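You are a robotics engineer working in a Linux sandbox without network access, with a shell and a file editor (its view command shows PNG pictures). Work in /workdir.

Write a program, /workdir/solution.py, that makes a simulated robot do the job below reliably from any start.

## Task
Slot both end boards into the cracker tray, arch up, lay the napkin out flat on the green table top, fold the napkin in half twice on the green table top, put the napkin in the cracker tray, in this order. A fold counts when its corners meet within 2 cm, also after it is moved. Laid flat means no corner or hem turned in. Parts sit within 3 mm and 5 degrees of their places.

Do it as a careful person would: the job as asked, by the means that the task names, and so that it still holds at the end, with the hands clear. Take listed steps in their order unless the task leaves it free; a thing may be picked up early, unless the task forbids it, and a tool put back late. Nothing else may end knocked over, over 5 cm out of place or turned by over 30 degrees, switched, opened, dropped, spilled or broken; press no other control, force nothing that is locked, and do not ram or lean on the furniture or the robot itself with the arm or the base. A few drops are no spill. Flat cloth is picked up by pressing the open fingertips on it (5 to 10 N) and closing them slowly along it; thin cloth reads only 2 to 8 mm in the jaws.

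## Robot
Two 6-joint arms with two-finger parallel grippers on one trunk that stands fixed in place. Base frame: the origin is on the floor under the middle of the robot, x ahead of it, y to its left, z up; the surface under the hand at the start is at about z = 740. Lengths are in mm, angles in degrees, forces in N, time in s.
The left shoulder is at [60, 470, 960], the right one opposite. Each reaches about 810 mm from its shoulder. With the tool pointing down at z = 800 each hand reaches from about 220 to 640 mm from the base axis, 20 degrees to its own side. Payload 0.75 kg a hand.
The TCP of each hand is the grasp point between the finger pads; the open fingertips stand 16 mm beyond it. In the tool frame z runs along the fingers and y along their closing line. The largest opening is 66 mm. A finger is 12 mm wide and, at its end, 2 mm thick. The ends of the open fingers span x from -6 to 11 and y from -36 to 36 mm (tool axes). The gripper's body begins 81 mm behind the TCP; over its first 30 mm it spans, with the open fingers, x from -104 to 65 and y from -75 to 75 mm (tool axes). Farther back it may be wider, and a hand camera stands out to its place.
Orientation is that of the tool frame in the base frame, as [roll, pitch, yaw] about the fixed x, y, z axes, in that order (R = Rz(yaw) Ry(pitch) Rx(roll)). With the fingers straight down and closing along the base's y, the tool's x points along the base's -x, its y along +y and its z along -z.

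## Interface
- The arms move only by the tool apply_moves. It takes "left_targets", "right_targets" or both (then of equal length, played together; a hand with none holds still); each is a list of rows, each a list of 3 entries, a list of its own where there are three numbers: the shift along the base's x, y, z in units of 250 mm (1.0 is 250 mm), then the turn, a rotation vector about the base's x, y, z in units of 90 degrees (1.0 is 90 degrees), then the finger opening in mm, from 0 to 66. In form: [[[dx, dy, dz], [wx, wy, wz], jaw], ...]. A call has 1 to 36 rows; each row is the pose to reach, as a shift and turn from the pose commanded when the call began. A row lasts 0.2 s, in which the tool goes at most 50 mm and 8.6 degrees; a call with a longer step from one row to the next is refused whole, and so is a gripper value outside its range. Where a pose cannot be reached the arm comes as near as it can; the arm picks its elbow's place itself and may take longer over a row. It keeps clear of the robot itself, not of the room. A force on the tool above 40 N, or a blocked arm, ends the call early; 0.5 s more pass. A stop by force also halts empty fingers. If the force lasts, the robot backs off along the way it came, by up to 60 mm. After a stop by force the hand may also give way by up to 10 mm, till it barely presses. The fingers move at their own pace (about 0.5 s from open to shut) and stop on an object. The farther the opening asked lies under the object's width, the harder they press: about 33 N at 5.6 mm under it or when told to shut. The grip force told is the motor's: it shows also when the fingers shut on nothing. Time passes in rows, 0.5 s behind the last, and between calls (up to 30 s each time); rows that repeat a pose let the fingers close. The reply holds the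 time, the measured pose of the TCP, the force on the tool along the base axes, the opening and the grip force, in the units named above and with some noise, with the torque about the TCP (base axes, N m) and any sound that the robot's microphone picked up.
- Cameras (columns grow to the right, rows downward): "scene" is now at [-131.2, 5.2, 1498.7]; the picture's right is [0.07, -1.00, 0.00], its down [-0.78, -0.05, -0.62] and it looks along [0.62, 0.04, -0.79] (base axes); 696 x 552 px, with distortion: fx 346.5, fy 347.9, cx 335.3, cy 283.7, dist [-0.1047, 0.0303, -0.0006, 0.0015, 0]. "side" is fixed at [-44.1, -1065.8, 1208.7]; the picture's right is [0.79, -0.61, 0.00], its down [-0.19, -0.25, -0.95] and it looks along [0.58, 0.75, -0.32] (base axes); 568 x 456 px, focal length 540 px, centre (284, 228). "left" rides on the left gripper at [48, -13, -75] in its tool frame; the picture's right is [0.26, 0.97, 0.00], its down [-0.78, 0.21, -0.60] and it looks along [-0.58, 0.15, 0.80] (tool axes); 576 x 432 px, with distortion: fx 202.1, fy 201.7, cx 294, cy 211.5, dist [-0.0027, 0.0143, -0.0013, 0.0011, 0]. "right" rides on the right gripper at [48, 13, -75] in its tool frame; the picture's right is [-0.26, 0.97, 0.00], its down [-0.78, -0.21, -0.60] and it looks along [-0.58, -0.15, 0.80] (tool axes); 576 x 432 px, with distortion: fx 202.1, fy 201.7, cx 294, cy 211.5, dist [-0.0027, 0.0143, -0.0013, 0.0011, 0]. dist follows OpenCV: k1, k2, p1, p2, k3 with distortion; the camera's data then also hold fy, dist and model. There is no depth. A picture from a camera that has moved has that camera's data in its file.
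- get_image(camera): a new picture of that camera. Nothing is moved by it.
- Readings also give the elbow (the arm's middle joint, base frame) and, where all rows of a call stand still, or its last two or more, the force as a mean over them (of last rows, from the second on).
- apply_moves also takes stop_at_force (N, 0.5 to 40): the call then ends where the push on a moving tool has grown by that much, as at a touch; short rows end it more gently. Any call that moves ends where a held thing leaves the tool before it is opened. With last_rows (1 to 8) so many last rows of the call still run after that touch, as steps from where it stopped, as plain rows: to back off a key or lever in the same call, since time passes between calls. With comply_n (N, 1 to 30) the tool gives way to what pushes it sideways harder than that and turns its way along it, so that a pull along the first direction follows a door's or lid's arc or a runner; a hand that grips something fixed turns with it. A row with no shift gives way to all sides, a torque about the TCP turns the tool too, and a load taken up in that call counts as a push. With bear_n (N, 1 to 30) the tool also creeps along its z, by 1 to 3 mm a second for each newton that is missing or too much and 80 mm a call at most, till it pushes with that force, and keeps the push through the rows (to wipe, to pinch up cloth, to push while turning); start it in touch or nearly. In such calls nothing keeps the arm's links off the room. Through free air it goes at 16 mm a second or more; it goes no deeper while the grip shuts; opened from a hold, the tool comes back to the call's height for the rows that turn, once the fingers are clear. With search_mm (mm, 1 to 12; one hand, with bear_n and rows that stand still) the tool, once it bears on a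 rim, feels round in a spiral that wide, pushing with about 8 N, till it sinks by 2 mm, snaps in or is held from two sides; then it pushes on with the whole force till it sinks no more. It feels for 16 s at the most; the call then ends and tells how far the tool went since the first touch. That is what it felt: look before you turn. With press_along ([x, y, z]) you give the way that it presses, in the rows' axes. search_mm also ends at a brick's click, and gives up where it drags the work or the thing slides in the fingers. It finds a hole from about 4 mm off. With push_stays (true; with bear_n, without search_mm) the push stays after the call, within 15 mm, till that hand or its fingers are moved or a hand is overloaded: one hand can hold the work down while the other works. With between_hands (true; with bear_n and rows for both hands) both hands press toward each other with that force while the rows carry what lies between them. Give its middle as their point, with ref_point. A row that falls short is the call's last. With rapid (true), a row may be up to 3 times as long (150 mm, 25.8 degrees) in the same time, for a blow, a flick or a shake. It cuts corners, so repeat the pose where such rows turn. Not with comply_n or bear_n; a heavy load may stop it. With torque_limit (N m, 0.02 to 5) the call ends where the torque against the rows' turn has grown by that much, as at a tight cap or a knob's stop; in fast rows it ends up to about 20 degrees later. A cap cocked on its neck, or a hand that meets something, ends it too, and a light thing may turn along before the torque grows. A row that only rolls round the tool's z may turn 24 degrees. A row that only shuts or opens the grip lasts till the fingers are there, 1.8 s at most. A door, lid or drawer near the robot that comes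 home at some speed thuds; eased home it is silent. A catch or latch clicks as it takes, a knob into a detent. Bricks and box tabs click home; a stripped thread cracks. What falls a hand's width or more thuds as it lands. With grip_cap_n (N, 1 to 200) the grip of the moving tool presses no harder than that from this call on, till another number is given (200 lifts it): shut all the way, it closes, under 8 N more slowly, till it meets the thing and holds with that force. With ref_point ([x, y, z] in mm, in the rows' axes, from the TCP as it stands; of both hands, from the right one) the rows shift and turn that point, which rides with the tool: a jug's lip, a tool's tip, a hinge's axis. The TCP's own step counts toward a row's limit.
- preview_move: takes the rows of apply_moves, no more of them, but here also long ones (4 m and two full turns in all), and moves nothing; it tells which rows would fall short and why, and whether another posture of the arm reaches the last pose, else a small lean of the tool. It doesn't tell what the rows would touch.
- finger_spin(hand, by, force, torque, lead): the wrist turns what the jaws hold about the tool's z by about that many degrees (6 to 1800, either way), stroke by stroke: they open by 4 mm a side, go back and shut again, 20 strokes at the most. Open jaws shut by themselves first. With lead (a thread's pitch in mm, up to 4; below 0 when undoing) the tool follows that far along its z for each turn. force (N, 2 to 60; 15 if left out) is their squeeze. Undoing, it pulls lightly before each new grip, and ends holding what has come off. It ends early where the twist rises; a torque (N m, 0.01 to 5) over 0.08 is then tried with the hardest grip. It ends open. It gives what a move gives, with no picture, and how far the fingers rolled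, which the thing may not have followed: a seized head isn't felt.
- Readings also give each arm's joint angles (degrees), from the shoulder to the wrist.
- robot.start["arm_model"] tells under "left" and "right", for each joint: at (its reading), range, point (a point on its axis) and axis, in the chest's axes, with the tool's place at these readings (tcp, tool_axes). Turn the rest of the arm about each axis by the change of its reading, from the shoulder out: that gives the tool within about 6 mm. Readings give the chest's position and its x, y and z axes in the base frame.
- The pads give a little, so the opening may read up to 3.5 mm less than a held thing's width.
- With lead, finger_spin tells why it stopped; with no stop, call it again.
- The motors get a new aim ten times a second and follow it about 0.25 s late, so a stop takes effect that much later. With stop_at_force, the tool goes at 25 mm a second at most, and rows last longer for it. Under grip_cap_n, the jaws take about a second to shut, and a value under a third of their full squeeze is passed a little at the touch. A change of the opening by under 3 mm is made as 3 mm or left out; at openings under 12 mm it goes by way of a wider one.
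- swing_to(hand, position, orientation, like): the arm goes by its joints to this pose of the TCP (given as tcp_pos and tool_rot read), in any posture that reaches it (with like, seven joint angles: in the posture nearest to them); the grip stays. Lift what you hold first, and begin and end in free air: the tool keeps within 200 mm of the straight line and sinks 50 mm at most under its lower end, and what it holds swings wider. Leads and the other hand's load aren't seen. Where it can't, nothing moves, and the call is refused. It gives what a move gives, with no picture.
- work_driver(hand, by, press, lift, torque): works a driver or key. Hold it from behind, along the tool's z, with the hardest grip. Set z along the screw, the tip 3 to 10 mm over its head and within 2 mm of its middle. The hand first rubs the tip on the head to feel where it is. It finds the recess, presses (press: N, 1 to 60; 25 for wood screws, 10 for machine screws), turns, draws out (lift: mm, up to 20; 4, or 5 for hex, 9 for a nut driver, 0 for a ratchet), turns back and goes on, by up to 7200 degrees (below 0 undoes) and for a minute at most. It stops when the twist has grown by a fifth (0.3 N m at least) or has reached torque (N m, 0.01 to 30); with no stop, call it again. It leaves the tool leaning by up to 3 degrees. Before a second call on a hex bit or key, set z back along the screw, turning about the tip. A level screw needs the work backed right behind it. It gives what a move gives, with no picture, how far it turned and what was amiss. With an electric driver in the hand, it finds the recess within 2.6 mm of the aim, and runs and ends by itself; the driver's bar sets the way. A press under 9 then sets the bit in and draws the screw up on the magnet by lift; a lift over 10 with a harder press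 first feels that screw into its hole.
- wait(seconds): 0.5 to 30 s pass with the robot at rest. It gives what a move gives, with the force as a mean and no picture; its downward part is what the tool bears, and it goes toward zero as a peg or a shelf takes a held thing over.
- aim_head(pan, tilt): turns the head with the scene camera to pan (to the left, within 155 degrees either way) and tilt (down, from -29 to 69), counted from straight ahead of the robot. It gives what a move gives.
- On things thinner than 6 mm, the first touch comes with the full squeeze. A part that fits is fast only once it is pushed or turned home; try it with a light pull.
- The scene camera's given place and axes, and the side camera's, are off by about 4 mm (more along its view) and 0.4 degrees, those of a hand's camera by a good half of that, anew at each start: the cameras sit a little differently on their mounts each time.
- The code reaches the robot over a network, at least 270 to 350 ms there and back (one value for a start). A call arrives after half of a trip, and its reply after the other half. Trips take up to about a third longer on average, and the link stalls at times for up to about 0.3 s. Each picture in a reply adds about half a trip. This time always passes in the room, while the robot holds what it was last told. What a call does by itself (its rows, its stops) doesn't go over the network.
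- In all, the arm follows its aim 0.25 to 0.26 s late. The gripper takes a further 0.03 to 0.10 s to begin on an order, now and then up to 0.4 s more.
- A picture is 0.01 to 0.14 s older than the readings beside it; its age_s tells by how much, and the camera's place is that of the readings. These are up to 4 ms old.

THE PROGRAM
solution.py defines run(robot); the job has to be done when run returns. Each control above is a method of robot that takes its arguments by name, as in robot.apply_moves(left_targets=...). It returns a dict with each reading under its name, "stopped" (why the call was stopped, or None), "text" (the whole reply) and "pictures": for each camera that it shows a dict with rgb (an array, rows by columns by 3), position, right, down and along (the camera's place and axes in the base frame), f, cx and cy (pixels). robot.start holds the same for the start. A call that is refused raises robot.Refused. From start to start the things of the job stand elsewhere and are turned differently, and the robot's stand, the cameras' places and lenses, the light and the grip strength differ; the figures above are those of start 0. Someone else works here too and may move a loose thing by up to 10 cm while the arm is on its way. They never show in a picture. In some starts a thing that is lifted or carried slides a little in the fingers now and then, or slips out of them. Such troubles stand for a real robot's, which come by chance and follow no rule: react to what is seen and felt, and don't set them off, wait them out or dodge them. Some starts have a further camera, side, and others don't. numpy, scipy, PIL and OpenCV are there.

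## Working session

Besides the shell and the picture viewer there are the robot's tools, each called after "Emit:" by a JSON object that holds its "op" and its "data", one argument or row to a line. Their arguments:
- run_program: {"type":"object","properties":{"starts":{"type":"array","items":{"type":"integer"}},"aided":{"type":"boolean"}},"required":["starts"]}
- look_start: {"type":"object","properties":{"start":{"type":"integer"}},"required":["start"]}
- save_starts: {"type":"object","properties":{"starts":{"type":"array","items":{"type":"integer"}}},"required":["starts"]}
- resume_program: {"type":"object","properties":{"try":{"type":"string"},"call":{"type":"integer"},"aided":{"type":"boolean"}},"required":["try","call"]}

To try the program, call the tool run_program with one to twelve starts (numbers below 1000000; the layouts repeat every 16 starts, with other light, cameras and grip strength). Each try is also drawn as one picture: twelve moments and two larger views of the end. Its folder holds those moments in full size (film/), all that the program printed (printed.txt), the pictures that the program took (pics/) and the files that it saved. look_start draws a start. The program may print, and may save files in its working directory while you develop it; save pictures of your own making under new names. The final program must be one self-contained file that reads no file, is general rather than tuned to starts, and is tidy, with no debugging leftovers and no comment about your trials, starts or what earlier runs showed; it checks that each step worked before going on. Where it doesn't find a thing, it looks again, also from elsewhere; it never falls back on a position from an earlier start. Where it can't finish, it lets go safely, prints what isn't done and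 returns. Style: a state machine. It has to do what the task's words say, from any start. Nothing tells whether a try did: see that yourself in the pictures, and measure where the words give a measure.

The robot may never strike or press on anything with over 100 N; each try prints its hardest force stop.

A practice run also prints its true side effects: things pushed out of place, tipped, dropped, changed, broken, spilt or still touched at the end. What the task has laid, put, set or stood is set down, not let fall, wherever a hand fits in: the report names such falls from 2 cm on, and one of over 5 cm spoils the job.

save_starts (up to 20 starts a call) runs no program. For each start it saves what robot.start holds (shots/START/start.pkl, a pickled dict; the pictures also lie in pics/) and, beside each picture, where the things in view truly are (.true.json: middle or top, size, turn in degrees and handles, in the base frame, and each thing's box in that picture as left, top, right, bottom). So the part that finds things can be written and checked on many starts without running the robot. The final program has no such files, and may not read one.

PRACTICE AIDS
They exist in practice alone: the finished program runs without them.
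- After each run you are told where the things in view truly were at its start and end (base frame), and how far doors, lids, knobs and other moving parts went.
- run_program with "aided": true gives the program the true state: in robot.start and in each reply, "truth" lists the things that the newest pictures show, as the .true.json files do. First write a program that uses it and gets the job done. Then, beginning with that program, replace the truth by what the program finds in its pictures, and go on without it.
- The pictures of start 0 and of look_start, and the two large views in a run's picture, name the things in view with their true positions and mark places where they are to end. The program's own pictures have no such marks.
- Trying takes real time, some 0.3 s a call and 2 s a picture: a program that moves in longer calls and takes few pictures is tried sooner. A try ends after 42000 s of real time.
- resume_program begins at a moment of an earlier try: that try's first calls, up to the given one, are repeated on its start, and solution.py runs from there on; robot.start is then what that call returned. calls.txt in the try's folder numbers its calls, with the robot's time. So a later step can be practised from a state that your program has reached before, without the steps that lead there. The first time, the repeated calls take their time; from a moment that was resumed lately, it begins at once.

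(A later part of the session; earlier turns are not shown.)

```bash
cd /workdir; cat src/h_plans.py
```

```text
# ---------------------------------------------------------------- plans for the napkin

CORNER_INSET, HEM_INSET, CREASE_AHEAD, BITE_DEPTH = 15.0, 13.0, 15.0, 20.0
WHOLE_HANG, HALF_HANG, WHOLE_SPAN = 290.0, 155.0, 298.0
DRAW_GAP, HEM_DRAW, HEM_LEAD = 36.0, 40.0, 35.0
HALF_DIAGONAL = SIDE / 4 * math.sqrt(2)

# The second fold: degrees that the swung half has yet to go, and degrees by which it stands up from the table.
SWING = ((165, 13), (150, 14), (135, 14), (120, 14), (105, 16), (90, 20), (75, 26), (60, 33), (45, 40), (30, 40),
         (20, 40), (10, 40), (0, 40), (0, 28), (0, 16), (0, 4))


class Lay:
    """A way to lay down cloth that hangs from the hands: they come down while they draw it along the table."""

    def __init__(self, end, line, way, run):
        self.end, self.line, self.way, self.run = np.array([end[0], end[1], TABLE_Z]), line, way, run
        self.across, self.travel = heading(line), heading(line + 90 * way)

    def rectangle(self, width, length):
        """Points round the patch of table that reaches back from the hands' last place."""
        u, v = np.meshgrid(np.linspace(-length, 0, 13), np.linspace(-width / 2, width / 2, 13))
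        rim = (np.abs(v) == width / 2) | (u == 0) | (u == -length)
        return self.end + u[rim, None] * self.travel + v[rim, None] * self.across

    def descent(self, length, low):
        """Marks (way still to go, height) for the point between the hands, from hanging free to this low one."""
        first, second = np.array([[self.run, length + 12], [self.run - 45, length - 18]])
        return [first, second, (second + low) / 2, low]

    def fold_course(self):
        return self.places(self.descent(HALF_HANG, (max(self.run - 1.3 * HALF_HANG - 30, 12), 15)) + [(0, 6)])

    def hem_course(self):
        """For cloth held near its leading end: the hands set it down short of its place and then draw it on."""
        short = HEM_LEAD + HEM_DRAW
        return self.places(self.descent(WHOLE_HANG, (short - 4, 20)) + [(short, 3), (HEM_LEAD, 3)])

    def places(self, marks):
        return [self.end - back * self.travel + UP * height for back, height in marks]


class Pair:
    """Two hands that hold cloth between them, and how each is turned to the line from right to left."""

    def __init__(self, poses, ease=2.0):
        self.poses, self.ease = poses, ease
        left, right = (tip_of(T) for _, T in sorted(poses.items(), key=lambda item: item[0].name))
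        self.middle, self.line, self.span = (left + right) / 2, bearing(left - right), np.linalg.norm((left - right)[:2])

    def station(self, middle, line=None):
        swing = 0.0 if line is None else wrap(line - self.line)
        half = heading(self.line + swing) * (self.span - self.ease) / 2
        return {arm: (middle + (half if arm.name == "left" else -half) + UP * arm.floor, tool_yaw(T) + swing)
                for arm, T in self.poses.items()}

    def outward(self, arm):
        return heading(self.line) * (1 if arm.name == "left" else -1)


def strain(lay, span, height, lead=0.0):
    """A cost that grows as the hands get toward the end of their reach in a lay."""
    cost = 0.0
    for middle, easy in ((lay.end - lead * lay.travel, 640), (lay.end - lay.run * lay.travel, 770 - 0.15 * height)):
        for name, sign in (("left", 0.5), ("right", -0.5)):
            cost += (max(math.dist((middle + sign * span * lay.across)[:2], SHOULDER[name][:2]) - easy, 0) / 35) ** 2
    return cost


def lays(table, width, length, lines, ways, runs, overhang):
    """(cost, lay) of the lays that leave cloth of this size on the free table; overhang is the mm that cost 1."""
    ends = np.stack(np.meshgrid(np.arange(230, 700, 10.0), np.arange(-130, 300, 12.0), [0.0]), axis=-1).reshape(-1, 1, 3)
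    front = max(table.near, NEAREST_TOUCH - 12)
    for line, way in itertools.product(lines, ways):
        shape = Lay((0, 0), line, way, 0)
        near, over = table.crowding(ends + shape.rectangle(width, length), 12, front + 8)
        costs = near / 6 + over / overhang + table.crowding(ends + shape.rectangle(width, 1), 0, front + 20)[1]
        swept = [table.crowding(ends + shape.rectangle(width, run), 4, PLATFORM_X + 22) for run in runs]
        swept = np.array([(near + over) / 10 + (max(runs) - run) / 35 for (near, over), run in zip(swept, runs)])
        costs = costs + swept.min(axis=0)
        for k in np.flatnonzero(costs < costs.min() + 6):
            yield costs[k], Lay(ends[k, 0], line, way, runs[swept[:, k].argmin()])


def lay_paths(table, pair, lay, course, lift=True, twist=0.0):
    """Paths that take held cloth to the start of a lay's course and along it, or None."""
    top = np.array([pair.middle[0], pair.middle[1], course[0][2]])
    stations = [pair.station(pair.middle + UP * 30), pair.station(top)] if lift else []
    stations.append(pair.station((top + course[0]) / 2 + UP * 15, pair.line + wrap(lay.line - pair.line) / 2))
    return table.carry(pair.poses, stations + [pair.station(place, lay.line) for place in course], twist)


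def best_lay(ranked, paths_of):
    """The best (lay, paths) of the first few (cost, lay) that are unlike each other, or None."""
    plans, tried = [], []
    for cost, lay in sorted(ranked, key=lambda item: item[0]):
        if len(tried) >= 30 or plans and (len(tried) >= 8 or min(plan[0] for plan in plans) < cost + 0.6):
            break
        if any(np.linalg.norm(lay.end - other.end) + 100 * np.linalg.norm(lay.travel - other.travel) < 22 for other in tried):
            continue
        tried.append(lay)
        paths = paths_of(lay)
        if paths:
            plans.append((cost + 0.7 * sum(askew(path[-1]) for path in paths.values()), lay, paths))
    return min(plans, key=lambda plan: plan[0])[1:] if plans else None


def free_middle(table):
    """The middle of the place where the napkin has most room to lie open within both arms' reach."""
    def cost(item):
        return item[0] + (np.linalg.norm(item[1].end - [400 + SIDE / 2, 50, TABLE_Z]) / 50) ** 2

    lay = min(lays(table, SIDE + 20, SIDE, [90], [-1], [SIDE], 6), key=cost)[1]
    return lay.end - SIDE / 2 * lay.travel


def openings(table, home, way, span):
    """(cost, lay) of the lays that spread the whole napkin, toward the robot (way 1) or away from it."""
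    return [(cost + (np.linalg.norm(lay.end - SIDE / 2 * lay.travel - home) / 45) ** 2
             + ((lay.line - 90) / 25) ** 2 + strain(lay, span, WHOLE_HANG, HEM_LEAD), lay)
            for cost, lay in lays(table, SIDE + 10, SIDE, (70, 80, 90, 100, 110), [way], (360, 385, 410), 8)]


def hem_first(table, paths, travel):
    """The paths of a hem course with the fingers pointing ahead while they come down, so that the hem lands ahead."""
    def pointing(arm, T):
        ahead = math.degrees(math.asin(T[:3, 2] @ travel))
        turned = (about_tips(T, np.cross(travel, UP) * max(lean - ahead, 0)) for lean in (26, 18, 10))
        return next((P for P in turned if arm.slack(P) > 3 and table.admits(P, 2)), T)

    return {arm: path[:-3] + [pointing(arm, T) for T in path[-3:-1]] + path[-2:] for arm, path in paths.items()}


def plan_opening(table, pair, home, way):
    """(lay, paths) that lay hanging cloth out open, in this way if it can be."""
    for way in (way, -way):
        plan = best_lay(openings(table, home, way, pair.span),
                        lambda lay: lay_paths(table, pair, lay, lay.hem_course(), lift=False, twist=36))
        if plan:
            return plan[0], hem_first(table, plan[1], plan[0].travel)
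    raise Setback("there is no room to lay the napkin out")


def plan_lift(table, pair, home):
    """Paths that lift held cloth off the table, with the hands side by side over its free middle; or None."""
    top = np.array([min(home[0], 420), min(home[1], 90), TABLE_Z + SIDE + 30])
    swing = wrap(90 - pair.line)
    return table.carry(pair.poses, [pair.station(pair.middle + UP * 30)] + [
        pair.station(pair.middle + (top - pair.middle) * [part ** 2, part ** 2, part], pair.line + swing * part ** 2)
        for part in (0.45, 0.75, 1.0)])


def plan_setting_down(table, holding, home):
    """Paths that lift held cloth clear of the tray and trail it down onto the table's free middle."""
    middle = np.mean([arm.tip for arm in holding], axis=0)
    top = np.array([middle[0], middle[1], max(middle[2], TABLE_Z + 300)])
    ways = [np.array([1.0, 0, 0]), np.array([0, -1.0, 0])][::1 if middle[1] > home[1] - 160 else -1]
    for way, reach in itertools.product(ways, (1.0, 0.5, 0.0)):
        places = [home + way * ahead * reach + UP * height for ahead, height in ((90, top[2] - TABLE_Z), (-10, 150), (-110, 10))]
        paths = table.carry({arm: arm.pose for arm in holding}, [
            {arm: (arm.tip + place - middle, tool_yaw(arm.pose)) for arm in holding} for place in [top] + places])
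        if paths:
            return paths
    return {arm: arm.nearest(shifted(arm.pose, UP * (TABLE_Z + LOW_THINGS + 10 - middle[2]))) for arm in holding}


def edge_grasps(table, cloth, arms, a, b, margin):
    """(cost, poses) to pinch the cloth at both ends of a stretch of its outline, for either order of the hands."""
    ends, found = [], []
    for tip, along in ((a, unit(b - a)), (b, unit(a - b))):
        spots = [(cloth.spot(tip, bearing(along) + 90 + skew, PINCH_GAP, margin), skew) for skew in (0, -15, 15, -30, 30, -50, 50)]
        ends.append((tip, along, [(spot, skew) for spot, skew in spots if spot is not None]))
    for order in (ends, ends[::-1]):
        if order[0][1][1] < 0.3:
            found.append(best_together({arm: [
                (0.5 * cost + (abs(skew) / 25) ** 1.5 + max(np.linalg.norm(spot - tip) - 44, 0) / 15, T) for spot, skew in spots
                for cost, T in table.stances(arm, spot, bearing(along) + 90 + skew)]
                for arm, (tip, along, spots) in zip(arms, order)}, PINCH_GAP))
    return [grasp for grasp in found if grasp and Pair(grasp[1]).span > 110]


def plan_hang(table, cloth, arms, home, leading, margin):
    """(poses, way to lay) for the best edge to lift the napkin by; or None."""
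    lay_cost = {way: min(cost for cost, _ in openings(table, home, way, WHOLE_SPAN)) for way in (1, -1)}
    plans = []
    for cost, a, b in cloth.edges(leading)[:8]:
        if plans and cost > min(plan[0] for plan in plans) - 0.3:
            break
        for effort, poses in edge_grasps(table, cloth, arms, a, b, margin):
            pair = Pair(poses)
            way = 1 if np.cross(b - a, UP) @ heading(pair.line + 90) > 0 else -1
            if plan_lift(table, pair, home):
                plans.append((cost + 0.4 * effort + 0.15 * (lay_cost[way] - min(lay_cost.values())), poses, way))
    return min(plans, key=lambda plan: plan[0])[1:] if plans else None


def plan_drag(table, cloth, arms, goal):
    """{arm: (first pose, shift)} for a stroke that slides the napkin toward a goal by its foremost part; or None."""
    shift, options = goal - cloth.middle, []
    inner = cloth.points[table.chart.value(cloth.depth, cloth.points) > 16]
    for arm, ahead in itertools.product(arms, (200, 50, 0) if len(inner) else ()):
        start = inner[np.linalg.norm(inner - cloth.middle - ahead * unit(shift), axis=1).argmin()]
        for part in (1.0, 0.8, 0.6):
            found = table.strokes(arm, start, start + part * shift)
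            options += [(cost + 10 * (1 - part) + (200 - ahead) / 150, {arm: (T, part * shift)}) for cost, T in found]
            if found:
                break
    return min(options, key=lambda option: option[0])[1] if options else None


def hem_pull(table, cloth, arms, hem):
    """(cost, strokes) that pull a hem straight and out to where it belongs, or None."""
    a, b, c, d = np.roll(cloth.corners, -hem, axis=0)
    peaks, along = np.roll(cloth.peaks, -hem, axis=0)[:2], unit(b - a + c - d)
    outward = np.cross(along, UP)
    starts = [cloth.spot(peak, 0, 0, 13) for peak in peaks]
    goals = (c + d) / 2 + SIDE * outward + np.outer([-1, 1], along) * (SIDE / 2 + 3)
    least = np.max((peaks - goals) @ outward)
    for extra in (28, 18, 8, -4, -20, -40):
        ends = goals + outward * max(extra, least)
        shifts, found = ends - peaks, []
        if table.at(table.berth, ends).min() < 4 or ends[:, 0].min() < table.near + 4:
            continue
        for order in ([0, 1], [1, 0]):
            if unit(starts[order[0]] - starts[order[1]])[1] > -0.3:
                choice = best_together({arm: table.strokes(arm, starts[k], starts[k] + shifts[k])
                                        for arm, k in zip(arms, order)}, STROKE_GAP)
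                if choice:
                    found.append((choice[0] + (28 - extra) / 10, {arm: (choice[1][arm], shifts[k]) for arm, k in zip(arms, order)}))
        if found:
            return min(found, key=lambda option: option[0])
    return None


def plan_smoothing(table, cloth, arms, pulled):
    """(strokes, outward direction) for the hem that most needs pulling, given the directions pulled so far; or None."""
    plans = []
    for hem in range(4):
        a, b, c, d = np.roll(cloth.peaks, -hem, axis=0)
        outward = unit(a + b - c - d)
        pull = hem_pull(table, cloth, arms, hem)
        if pull and max(np.linalg.norm(shift) for _, shift in pull[1].values()) > 10:
            drawn = sum(shift @ outward for _, shift in pull[1].values())
            gain = (1.5 * max(SIDE - math.dist(a, b), 0) + cloth.ragged[hem] + 0.4 * abs(cloth.skew)
                    + 0.5 * min(max(2 * SIDE - math.dist(a, d) - math.dist(b, c), 0), 0.6 * drawn))
            plans.append((pull[0] - gain * 0.35 ** sum(outward @ old > 0.7 for old in pulled), pull[1], outward))
    return min(plans, key=lambda plan: plan[0])[1:] if plans else None


def fold_grasp(table, arms, ends):
    """The best (cost, poses) to pinch a line across the napkin near both ends, with wrist roll to spare in the left hand."""
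    left_end, right_end = sorted(ends, key=lambda end: -end[1])
    inward, options = unit(right_end - left_end), {}
    for arm, end, sign in zip(arms, (left_end, right_end), (1, -1)):
        options[arm] = [(cost + (skew / 15) ** 2, T) for skew in (0, -12, 12, -24, 24) for cost, T in table.stances(
            arm, end + sign * inward * (HEM_INSET + PINCH_GAP / 2 * math.sin(math.radians(abs(skew)))), bearing(inward) + 90 + skew)
            if sign < 0 or T[:3, 0] @ inward > 0]
    return best_together(options, PINCH_GAP)


def swing_path(table, arm, T, other_end, travel):
    """The path, or None, on which a hand swings its end of a crease round by way of the hems onto the other end.

    The half that goes along turns over on its diagonal. It is kept up toward the end, or it would drag the lying half.
    """
    centre = np.r_[((tip_of(T) + other_end) / 2 + CREASE_AHEAD * travel)[:2], TABLE_Z]
    home = (other_end - 4 * travel - centre) * [1, 1, 0]
    sweep = wrap(bearing(home) - bearing(tip_of(T) - centre))
    lever = unit(travel + unit((other_end - tip_of(T)) * [1, 1, 0]))
    stations = []
    for to_go, raised in SWING:
        part, (cosine, sine, _) = 1 - to_go / 180, heading(raised)
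        spoke = home * (1 - 0.02 * min(1, 4 * math.sin(math.pi * part))) + (home @ lever) * (lever * (cosine - 1) + UP * sine)
        stations.append({arm: (centre + rot_z(sweep * (part - 1)) @ spoke + UP * arm.floor,
                               tool_yaw(T) + 180 * np.sign(sweep) * part)})
    return table.carry({arm: T}, stations)


def tray_distance(tray, points):
    """How far points lie from the tray's outline."""
    return np.linalg.norm(np.maximum(np.abs(apply(inverse(tray), points)[..., :2]) - [125, 128], 0), axis=-1)


def plan_fold(table, arms, corners, tray):
    """(grasp poses, lay, paths) that halve the napkin with the hems far, where the left hand can halve it again."""
    left, right = arms
    middles = (corners + np.roll(corners, -1, axis=0)) / 2

    def handiness(lay):
        near_end = lay.end - lay.across * pair.span / 2
        centre = lay.end - lay.across * SIDE / 4 - lay.travel * (SIDE / 4 - CREASE_AHEAD)
        corner = np.array([max(centre[0], table.near + HALF_DIAGONAL + 10), centre[1] - HALF_DIAGONAL, TABLE_Z])
        gap = tray_distance(tray, corner) - 55
        return (max(gap / 70, -gap / 12) ** 2 + ((corner[0] - centre[0]) / 30) ** 2 + ((lay.line - 90) / 15) ** 2
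                + (max(math.dist(near_end[:2], SHOULDER["left"][:2]) - 570, 0) / 14) ** 2
                + (max(math.dist(corner[:2], SHOULDER["right"][:2]) - 560, 0) / 40) ** 2
                + (wrap(lay.line - pair.line) / 50) ** 2 + strain(lay, pair.span, HALF_HANG))

    def paths_of(lay):
        paths = lay_paths(table, pair, lay, lay.fold_course())
        return paths and swing_path(table, left, paths[left][-1], tip_of(paths[right][-1]), lay.travel) and paths

    grasps = filter(None, (fold_grasp(table, arms, middles[[k, k + 2]]) for k in (0, 1)))
    for _, poses in sorted(grasps, key=lambda grasp: grasp[0] + abs(wrap(Pair(grasp[1]).line - 90)) / 20):
        pair = Pair(poses, ease=0.0)
        plan = best_lay([(cost + handiness(lay), lay) for cost, lay in lays(
            table, pair.span + 30, HALF_HANG + 8, (80, 90, 100), [1], (200, 225), 1)], paths_of)
        if plan:
            return (poses, *plan)
    return None


class Haul:
    """The way of the folded napkin, drawn by one corner, over the tray's left side and along a diagonal of its floor."""

    def __init__(self, tray, centre):
        self.frame = pose(tray[:3, 3], rot_z(wrap(yaw_of(tray), 90) - 90))
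        over_board = abs(self.frame[:3, 0] @ tray[:3, 1]) > 0.7
        self.rim = TRAY_FLOOR + BOARD_HEIGHT if over_board else WALL_TOP
        self.side = 1 if apply(inverse(self.frame), centre)[1] < 15 else -1
        self.direction = unit((self.place(-125, -52, 0) - centre) * [1, 1, 0])

    def place(self, inward, aside, height):
        return apply(self.frame, [inward, self.side * aside, height])

    def path(self, arm, T):
        """Poses from this one on, or None. The hand stays above the rim until little of the napkin is left outside."""
        marks = [(-125, -52, self.rim + 42, 0, 0), (-60, -50, self.rim + 62, 8, 0), (0, -18, self.rim + 62, 28, 0),
                 (46, 36, self.rim + 34, 40, 4), (70, 68, 42, 45, 8), (76, 76, TRAY_FLOOR + 4, 45, 10)]
        poses = [tip_pose(self.place(inward, aside, height + arm.floor), yaw_of(self.frame) + self.side * yaw, lean)
                 for inward, aside, height, yaw, lean in marks]
        poses = [arm.nearest(P) for P in [shifted(blend(T, poses[0], 0.5), UP * 10)] + poses]
        return poses if min(map(arm.slack, poses)) > 0 else None


def plan_twist(table, arms, cloth, outward, tray):
    """(arm, first pose, last pose) for open fingertips that turn the folded napkin's open corner toward the tray; or None."""
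    centre, places, found = cloth.corners.mean(axis=0), [], []
    for shift in itertools.product(range(-30, 31, 6), range(-30, 31, 6), [0]):
        direction = Haul(tray, centre + shift).direction
        corners = centre + shift + HALF_DIAGONAL * np.array([heading(bearing(direction) + 90 * k) for k in range(4)])
        gap = tray_distance(tray, corners[0]) - 50
        places.append((np.dot(table.crowding(corners, 8, table.near + 6), [0.2, 0.2]) + max(gap / 90, -gap / 8) ** 2
                       + (np.linalg.norm(shift) / 28) ** 2, np.array(shift), wrap(bearing(direction) - bearing(outward))))
    _, shift, angle = min(places, key=lambda place: place[0])
    for arm, yaw, lean in itertools.product(arms, range(0, 360, 15), (0, 10, 20)):
        first, last = (touch_pose(centre + part * shift, yaw + part * angle, lean, None, WIDE_GAP) for part in (0, 1))
        slack = min(table.bears(arm, blend(first, last, part), WIDE_GAP) for part in (0, 0.5, 1))
        if slack > 0 and abs(arm.joints(first)[5] - arm.joints(last)[5]) < abs(angle) + 30:
            found.append((effort(arm, first, slack) + effort(arm, last, slack) + lean / 10, arm, first, last))
    return min(found, key=lambda option: option[0])[1:] if found else None


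def plan_bite(table, arm, corner, outward, haul):
    """The pose with the open fingertips on either side of the napkin's corner from which it can be hauled; or None."""
    stances = table.stances(arm, corner - outward * BITE_DEPTH, bearing(outward) + 90, WIDE_GAP)
    for _, T in sorted(stances, key=lambda stance: stance[0]):
        if T[:3, 0] @ outward > 0 and haul.path(arm, T):
            return T
    return None
```

```bash
cd /workdir; cat src/i_hands.py src/g_cloth.py
```

```text
# ---------------------------------------------------------------- handling cloth

PINCH_FORCE, THINNEST_CLOTH, THICKEST_CLOTH, LAYER_GAP, HEM_DIP = 12.0, 1.0, 16.0, 0.9, 5.0


def holds_cloth(arm):
    return arm.jaw == 0 and THINNEST_CLOTH < arm.gap <= THICKEST_CLOTH


class Hands:
    """What the fingers do with cloth."""

    def __init__(self, rig):
        self.rig = rig

    def approach(self, poses, jaw):
        self.hover(poses, jaw)
        self.lower(poses)

    def hover(self, poses, jaw):
        """Takes the hands over these poses: together, or one by one where they get in each other's way."""
        goals = {arm: shifted(T, UP * 45) for arm, T in poses.items()}
        try:
            self.rig.travel(goals, jaw=jaw, height=860)
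        except Setback:
            self.rig.park(*goals)
            for arm, T in goals.items():
                self.rig.travel({arm: T}, jaw=jaw, height=860)

    def lower(self, poses):
        self.rig.move({arm: shifted(T, UP * (arm.floor + 12)) for arm, T in poses.items()}, speed=120)
        self.rig.move({arm: shifted(T, UP * (arm.floor + 3)) for arm, T in poses.items()}, speed=50)

    def feel_floor(self, arms):
        """Notes the height at which the fingertips read when they bear on the table."""
        for arm in arms:
            edge = apply(arm.pose, box([-1.0, 9.4], [0.0], [TIP]))[:, 2].min() - TABLE_Z - 0.5
            arm.floor = float(np.clip(edge, -7.0, arm.floor + 4.0))

    def bear(self, rows, force):
        """Bears on the table through rows of (pose, opening) for each arm."""
        return self.rig.play({arm: [(arm.joints(T), jaw) for T, jaw in steps] for arm, steps in rows.items()},
                             bear_n=force, press_along=DOWN)

    @staticmethod
    def righted(arm, angle):
        """The arm's pose, tipped by as much of this angle as a row and the arm's reach allow."""
        poses = (tipped(arm.pose, part * np.clip(angle, -7, 7)) for part in (1.0, 0.7, 0.4))
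        return next((T for T in poses if arm.slack(T) > 0), arm.pose)

    def pinch(self, arms, gap, force, creep=(0.0, 0.0, 0.0)):
        """Bears on the cloth with both open fingertips alike and shuts them; returns the arms that hold nothing."""
        self.bear({arm: [(arm.pose, gap)] * 3 for arm in arms}, force)
        level = {arm: self.righted(arm, -1.3 * tilt_of(arm.pose)) for arm in arms}
        self.bear({arm: [(T, gap)] * 3 + [(shifted(T, creep), 0.0)] for arm, T in level.items()}, force)
        if any(arm.gap > THICKEST_CLOTH for arm in arms):
            self.bear({arm: [(arm.pose, 0.0)] for arm in arms}, force)
        self.feel_floor(arms)
        return [arm for arm in arms if not holds_cloth(arm)]

    def take(self, poses):
        """Pinches the cloth with these poses and lifts it a little; a hand that misses tries once more."""
        self.approach(poses, PINCH_GAP)
        empty = self.pinch(poses, PINCH_GAP, PINCH_FORCE)
        if empty:
            self.bear({arm: [(arm.pose, PINCH_GAP + 8)] for arm in empty}, 6)
            empty = self.pinch(empty, PINCH_GAP + 8, PINCH_FORCE + 4)
        if empty:
            self.unpinch(poses)
            raise Setback("the fingers did not get hold of the napkin")
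        self.follow({arm: [shifted(arm.pose, UP * 18)] for arm in poses}, speed=80)

    def bite(self, arm, T, corner, outward):
        """Sets the fingertips on the bare table on either side of a corner, shuts them on all its layers and lifts it a little."""
        self.hover({arm: T}, WIDE_GAP)
        corner = find_corner(self.rig.look(arm), corner + UP * (arm.floor + 2), outward)
        if corner is None:
            raise Setback("the napkin's corner is not where it was")
        aim = goal = corner - outward * BITE_DEPTH
        for attempt in range(4):
            if attempt:
                self.rig.move({arm: shifted(arm.pose, UP * 16)}, speed=50)
            T = shifted(T, (aim - tip_of(T)) * [1, 1, 0])
            self.lower({arm: T})
            self.rig.settle({arm: shifted(T, UP * (arm.floor + 3))}, 2.0, 1)
            self.bear({arm: [(arm.pose, WIDE_GAP)] * 3}, 6)
            miss = (arm.tip - goal) * [1, 1, 0]
            if abs(np.cross(miss, outward)[2]) - miss @ outward < 4.5 and miss @ outward < 5:
                break
            aim = aim - 0.6 * miss
        if self.pinch([arm], WIDE_GAP, PINCH_FORCE, -5 * outward):
            raise Setback("the fingers did not get hold of the napkin's corner")
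        self.follow({arm: [shifted(arm.pose, UP * 22)]}, speed=80)

    def twist(self, arm, first, last):
        """Turns the cloth on the table under both open fingertips."""
        self.approach({arm: first}, WIDE_GAP)
        self.bear({arm: [(arm.pose, WIDE_GAP)] * 3}, 4)
        self.bear({arm: [(self.righted(arm, -1.3 * tilt_of(arm.pose)), WIDE_GAP)] * 2}, 4)
        self.rig.move({arm: shifted(last, UP * (arm.pose[2, 3] - first[2, 3]))}, speed=80, hold=1, bear_n=4, press_along=DOWN)
        self.rise([arm])

    def follow(self, paths, first=0, last=None, **options):
        """Moves along a stretch of planned paths with the cloth in the fingers."""
        reply = self.rig.move({arm: path[first:last] for arm, path in paths.items()}, **options)
        if not all(map(holds_cloth, paths)):
            raise Setback("the napkin slipped from the fingers")
        if reply["stopped"] or any(apart(arm.pose, path[first:last][-1])[0] > 40 for arm, path in paths.items()):
            raise Setback("the hands fell short with the napkin")

    def lay_fold(self, paths):
        """Lifts cloth by its fold line, lets it come to rest and lays it down."""
        self.follow(paths, 0, -4, speed=130, hold=3)
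        self.follow(paths, -4, None, speed=110)

    def lay_out(self, paths, travel):
        """Lays down cloth that hangs from near its leading end, and draws that straight with the leading fingertips."""
        self.follow(paths, 0, -6, speed=130, hold=3)
        self.follow(paths, -6, -3, speed=110)
        self.follow(paths, -3, -1, speed=60)
        self.bear({arm: [(arm.pose, 0.0)] * 2 for arm in paths}, 4)
        rows = {}
        for arm, (*_, down, end) in paths.items():
            first = self.righted(arm, -HEM_DIP * np.sign(down[:3, 1] @ travel) - tilt_of(arm.pose))
            end = shifted(end, UP * (tip_of(first) - tip_of(end))[2])
            last = next((T for T in [tipped(end, tilt_of(first) - tilt_of(end))] if arm.slack(T) > 0), end)
            rows[arm] = [(first, 0.0)] + [(blend(first, last, part), DRAW_GAP) for part in (0, 0.25, 0.5, 0.75, 1, 1)]
        self.bear(rows, 4)
        self.rise(paths)

    def stretch(self, moving, holding):
        """Draws one hand away from the other until the cloth between them is taut."""
        pair = Pair({arm: arm.pose for arm in (moving, holding)})
        outward = pair.outward(moving)
        if pair.span < WHOLE_SPAN - 20:
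            self.rig.move({moving: [shifted(moving.pose, outward * step) for step in (-8, 3)]}, speed=50, hold=1)
            self.rig.move({moving: shifted(moving.pose, outward * (WHOLE_SPAN - pair.span))}, speed=25, stop_at_force=5)
        if not (holds_cloth(moving) and holds_cloth(holding)):
            raise Setback("the napkin slipped from the fingers")

    def rise(self, arms, sweep=(0.0, 0.0, 0.0)):
        if arms:
            self.rig.move({arm: [arm.nearest(shifted(arm.pose, sweep + UP * height)) for height in (6, 70)] for arm in arms},
                          speed=110)

    def release(self, arms, sweep=(0.0, 0.0, 0.0)):
        """Opens the fingers a little and draws them off the cloth."""
        if arms:
            self.rig.grip(arms, 16.0)
        self.rise(arms, sweep)

    def unpinch(self, arms):
        """Opens the fingers on the table, so that they smooth out what they had drawn up, and lifts them."""
        self.bear({arm: [(arm.pose, 0.0)] * 2 + [(arm.pose, PINCH_GAP)] for arm in arms}, 5)
        self.rise(arms)

    def draw(self, strokes):
        """Sets the fingertips on the cloth and slides it along the table: for each arm a first pose and a shift."""
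        self.approach({arm: first for arm, (first, _) in strokes.items()}, STROKE_GAP)
        self.bear({arm: [(arm.pose, STROKE_GAP)] * 2 for arm in strokes}, 4)
        self.rig.move({arm: shifted(arm.pose, shift) for arm, (_, shift) in strokes.items()},
                      speed=100, hold=1, bear_n=4, press_along=DOWN)
        self.rise(strokes)


# ---------------------------------------------------------------- the napkin as the scene camera shows it

SIDE, CHECK_PERIOD = 340.0, 29.8


class Cloth:
    """The napkin's outline on the table, the four straight sides that fit it best, and the run of its checks."""

    def __init__(self, table):
        self.chart = table.chart
        self.outline = self.find_outline(table)
        mask = np.zeros(table.cloth.shape, np.uint8)
        mask = cv2.fillPoly(mask, [np.round(self.chart.cells(self.outline)[:, ::-1] * 16).astype(np.int32)], 1, shift=4) > 0
        self.points = self.chart.place(np.argwhere(mask))
        self.share = cv2.contourArea(self.outline[:, :2].astype(np.float32)) / SIDE ** 2
        self.middle = self.points.mean(axis=0)
        self.depth = self.chart.cell * (depth_in(mask) - np.where(mask, 1, 0))
        self.hull = np.sort(spatial.ConvexHull(self.outline[:, :2]).vertices)
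        self.grain = self.find_grain(table.yellow, mask)
        self.corners, self.ragged = self.fit_sides()
        self.lengths = np.linalg.norm(np.roll(self.corners, -1, axis=0) - self.corners, axis=1)
        self.blunt = spatial.distance.cdist(self.corners, self.outline).min(axis=1)
        self.peaks = self.outline[(self.outline @ (self.corners - np.roll(self.corners, 2, axis=0)).T).argmax(axis=0)]
        self.skew = np.linalg.norm(self.corners[0] - self.corners[2]) - np.linalg.norm(self.corners[1] - self.corners[3])

    def find_outline(self, table):
        """Points round the cloth, counter-clockwise, where the picture's red falls off most steeply."""
        contour = max(cv2.findContours(table.cloth.astype(np.uint8), cv2.RETR_LIST, cv2.CHAIN_APPROX_NONE)[0], key=len)
        contour = contour[:, 0, ::-1].copy()
        rough = self.chart.place(contour if cv2.contourArea(contour, oriented=True) > 0 else contour[::-1])
        rough = ndimage.gaussian_filter1d(rough, 1.0, axis=0, mode="wrap")
        outward = np.cross(ndimage.gaussian_filter1d(rough, 2.0, axis=0, order=1, mode="wrap"), UP)
        outward /= np.linalg.norm(outward, axis=1, keepdims=True) + 1e-9
        steps = np.arange(-8.0, 4.1)
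        red = self.chart.value(table.red, (rough[:, None] + steps[:, None] * outward[:, None]).reshape(-1, 3))
        fall = np.maximum(-np.diff(red.reshape(len(rough), -1), axis=1), 0) ** 2 + 1e-5
        fall = ndimage.gaussian_filter1d(fall, 1.0, axis=0, mode="wrap")
        return rough + outward * (fall @ (steps[1:] - 0.5) / fall.sum(axis=1))[:, None]

    def find_grain(self, yellow, mask):
        """Per cell a complex number: its angle is four times the checks' bearing, its size (to 1) how plain they are."""
        window = ndimage.find_objects(mask.astype(np.uint8))[0]
        inside, x, y = grown(mask, -1)[window], self.chart.x[window], self.chart.y[window]

        def mean(image):
            return cv2.GaussianBlur((image * inside).astype(np.float32), (0, 0), 17 / self.chart.cell)

        weight = mean(1.0) + 1e-3
        signal, grain = yellow[window] - mean(yellow[window]) / weight, np.zeros(mask.shape, complex)
        for angle in range(0, 180, 10):
            phase = 2 * math.pi / CHECK_PERIOD * (x * heading(angle)[0] + y * heading(angle)[1])
            power = mean(signal * np.cos(phase)) ** 2 + mean(signal * np.sin(phase)) ** 2
            grain[window] += power * np.exp(4j * math.radians(angle))
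        grain[window] /= weight * mean(signal ** 2) + 1e-6
        return grain

    def fit_sides(self):
        """Corners (counter-clockwise from near right), and how far the outline strays from the side after each."""
        yaw = wrap(cv2.minAreaRect(self.outline[self.hull, :2].astype(np.float32))[2], 90)
        normals = np.array([heading(yaw - 90 + 90 * k) for k in range(4)])
        behind = (self.outline @ normals.T).max(axis=0) - self.outline @ normals.T
        lines, ragged = [], []
        for k, normal in enumerate(normals):
            along = np.cross(UP, normal)
            points = self.outline[behind.argmin(axis=1) == k]
            if len(points) < 8:
                points = self.outline[np.argsort(behind[:, k])[:8]]
            u, v = points @ along, points @ normal
            slope, level = 0.0, np.percentile(v, 70)
            for scale in (12, 6, 3, 2):
                slope, level = np.polyfit(u, v, 1, w=1 / (1 + ((v - slope * u - level) / scale) ** 2))
            slope = np.clip(slope, -0.6, 0.6)
            lines.append(np.r_[(normal - slope * along)[:2], level])
            ragged.append(np.percentile(np.abs(v - slope * u - level), 97))
        lines = np.array(lines)
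        corners = [np.linalg.solve(lines[[k - 1, k], :2], lines[[k - 1, k], 2]) for k in range(4)]
        return np.c_[corners, np.full(4, TABLE_Z)], np.array(ragged)

    @property
    def nearly_open(self):
        return self.share > 0.8 and self.lengths.min() > 260 and self.blunt.max() < 45

    def flaws(self, front):
        """How far the napkin is from lying flat and square behind this front line; under 1 it does."""
        return max((SIDE - self.lengths.min()) / 8, self.blunt.max() / 10, self.ragged.max() / 8, abs(self.skew) / 14,
                   (1 - self.share) / 0.03, (front + 8 - self.outline[:, 0].min()) / 4)

    @property
    def folded(self):
        """Whether the outline is that of the napkin folded twice, with no layer standing out."""
        return (np.abs(self.lengths - SIDE / 2 - 2).max() < 19 and self.ragged.max() < 14 and self.blunt.max() < 24
                and abs(self.skew) < 28)

    def corner_toward(self, direction):
        """The corner that points this way most nearly, and the direction in which it does."""
        k = np.argmax(self.corners @ direction)
        return self.corners[k], unit(self.corners[k] - self.corners[k - 2])

    def tips(self):
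        """Indices of the outline's points at which its convex hull turns."""
        kept = self.hull
        while len(kept) > 3:
            before, here, after = (self.outline[np.roll(kept, step)] for step in (1, 0, -1))
            areas = np.cross(here - before, after - here)[:, 2]
            if np.min(areas / np.linalg.norm(after - before, axis=1)) > 6:
                break
            kept = np.delete(kept, np.argmin(areas / np.linalg.norm(after - before, axis=1)))
        return kept

    def edges(self, leading):
        """(cost, start, end) of stretches of the outline, counter-clockwise; the more like a whole hem, the cheaper."""
        found = []
        for i, j in itertools.permutations(self.tips(), 2):
            a, b = self.outline[i], self.outline[j]
            length, along = np.linalg.norm(b - a), unit(b - a)
            outward = np.cross(along, UP)
            off = (np.roll(self.outline, -i, axis=0)[:(j - i) % len(self.outline) + 1] - a) @ outward
            if not 140 < length < 420 or off.max() > 50:
                continue
            strip = a + np.linspace(0.1, 0.9, 12)[:, None] * (b - a) - 16 * outward
            turned = (self.grain * np.exp(-4j * math.radians(bearing(along)))).real
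            beyond = np.mean(np.abs((self.points[::7] - (a + b) / 2) @ along) > length / 2 + 10)
            found.append((abs(length - SIDE) / (20 if self.nearly_open else 45) + np.mean(np.maximum(off, -0.6 * off)) / 5 + 6 * beyond
                          + 2.5 * (1 - min(self.chart.value(turned, strip).mean(), 1)) + 2 * max(outward @ leading, 0), a, b))
        return sorted(found, key=lambda edge: edge[0])

    def spot(self, target, along, gap, margin):
        """The point nearest the target at which both open fingertips stand this far inside the outline."""
        steps = np.arange(-90, 91, 2.0)
        points = (target + np.stack(np.meshgrid(steps, steps, [0.0]), axis=-1)).reshape(-1, 3)
        depth = [self.chart.value(self.depth, points + part * gap / 2 * heading(along)) for part in (-1, 0, 1)]
        points = points[np.min(depth, axis=0) >= margin]
        return points[np.linalg.norm(points - target, axis=1).argmin()] if len(points) else None


def find_hem(shot, point, outward):
    """(normal, distance from the origin) of the cloth's outermost edge near a point on its level; or None."""
    u, v = np.meshgrid(np.arange(-26, 27, 2.0), np.arange(-24, 24.1, 0.5), indexing="ij")
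    along = np.cross(UP, outward)
    pixels = shot.pixels((point + u[..., None] * along + v[..., None] * outward).reshape(-1, 3)).reshape(*u.shape, 2)
    cloth = np.clip((shot.sample(shot.red, pixels) - 0.04) / 0.09, 0, 1)
    seen = shot.clear(pixels) & (shot.sample(shot.light, pixels) > 0.2)
    step = ndimage.correlate1d(cloth, np.array([1, 1, 1, 0, -1, -1, -1]) / 3, axis=1)
    step = np.where(ndimage.minimum_filter1d(seen, 7, axis=1), step, 0)
    rows = np.flatnonzero(step.max(axis=1) > 0.45)
    if len(rows) < 8:
        return None
    u, v = u[rows, 0], v[0, step[rows].argmax(axis=1)]
    slope, level = 0.0, np.median(v)
    for scale in (4.0, 2.0, 1.5):
        slope, level = np.polyfit(u, v, 1, w=1 / (1 + ((v - slope * u - level) / scale) ** 2))
    normal = outward - np.clip(slope, -0.2, 0.2) * along
    return normal, normal @ point + level


def find_corner(shot, corner, outward):
    """Where the two hems meet in a close view of a corner that is expected here and points this way; or None."""
    normals = [rot_z(side) @ outward for side in (45, -45)]
    for _ in range(2):
        hems = [find_hem(shot, corner - 34 * other, normal) for normal, other in (normals, normals[::-1])]
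        if None in hems:
            return None
        corner = np.r_[np.linalg.solve([normal[:2] for normal, _ in hems], [level for _, level in hems]), corner[2]]
    return corner
```

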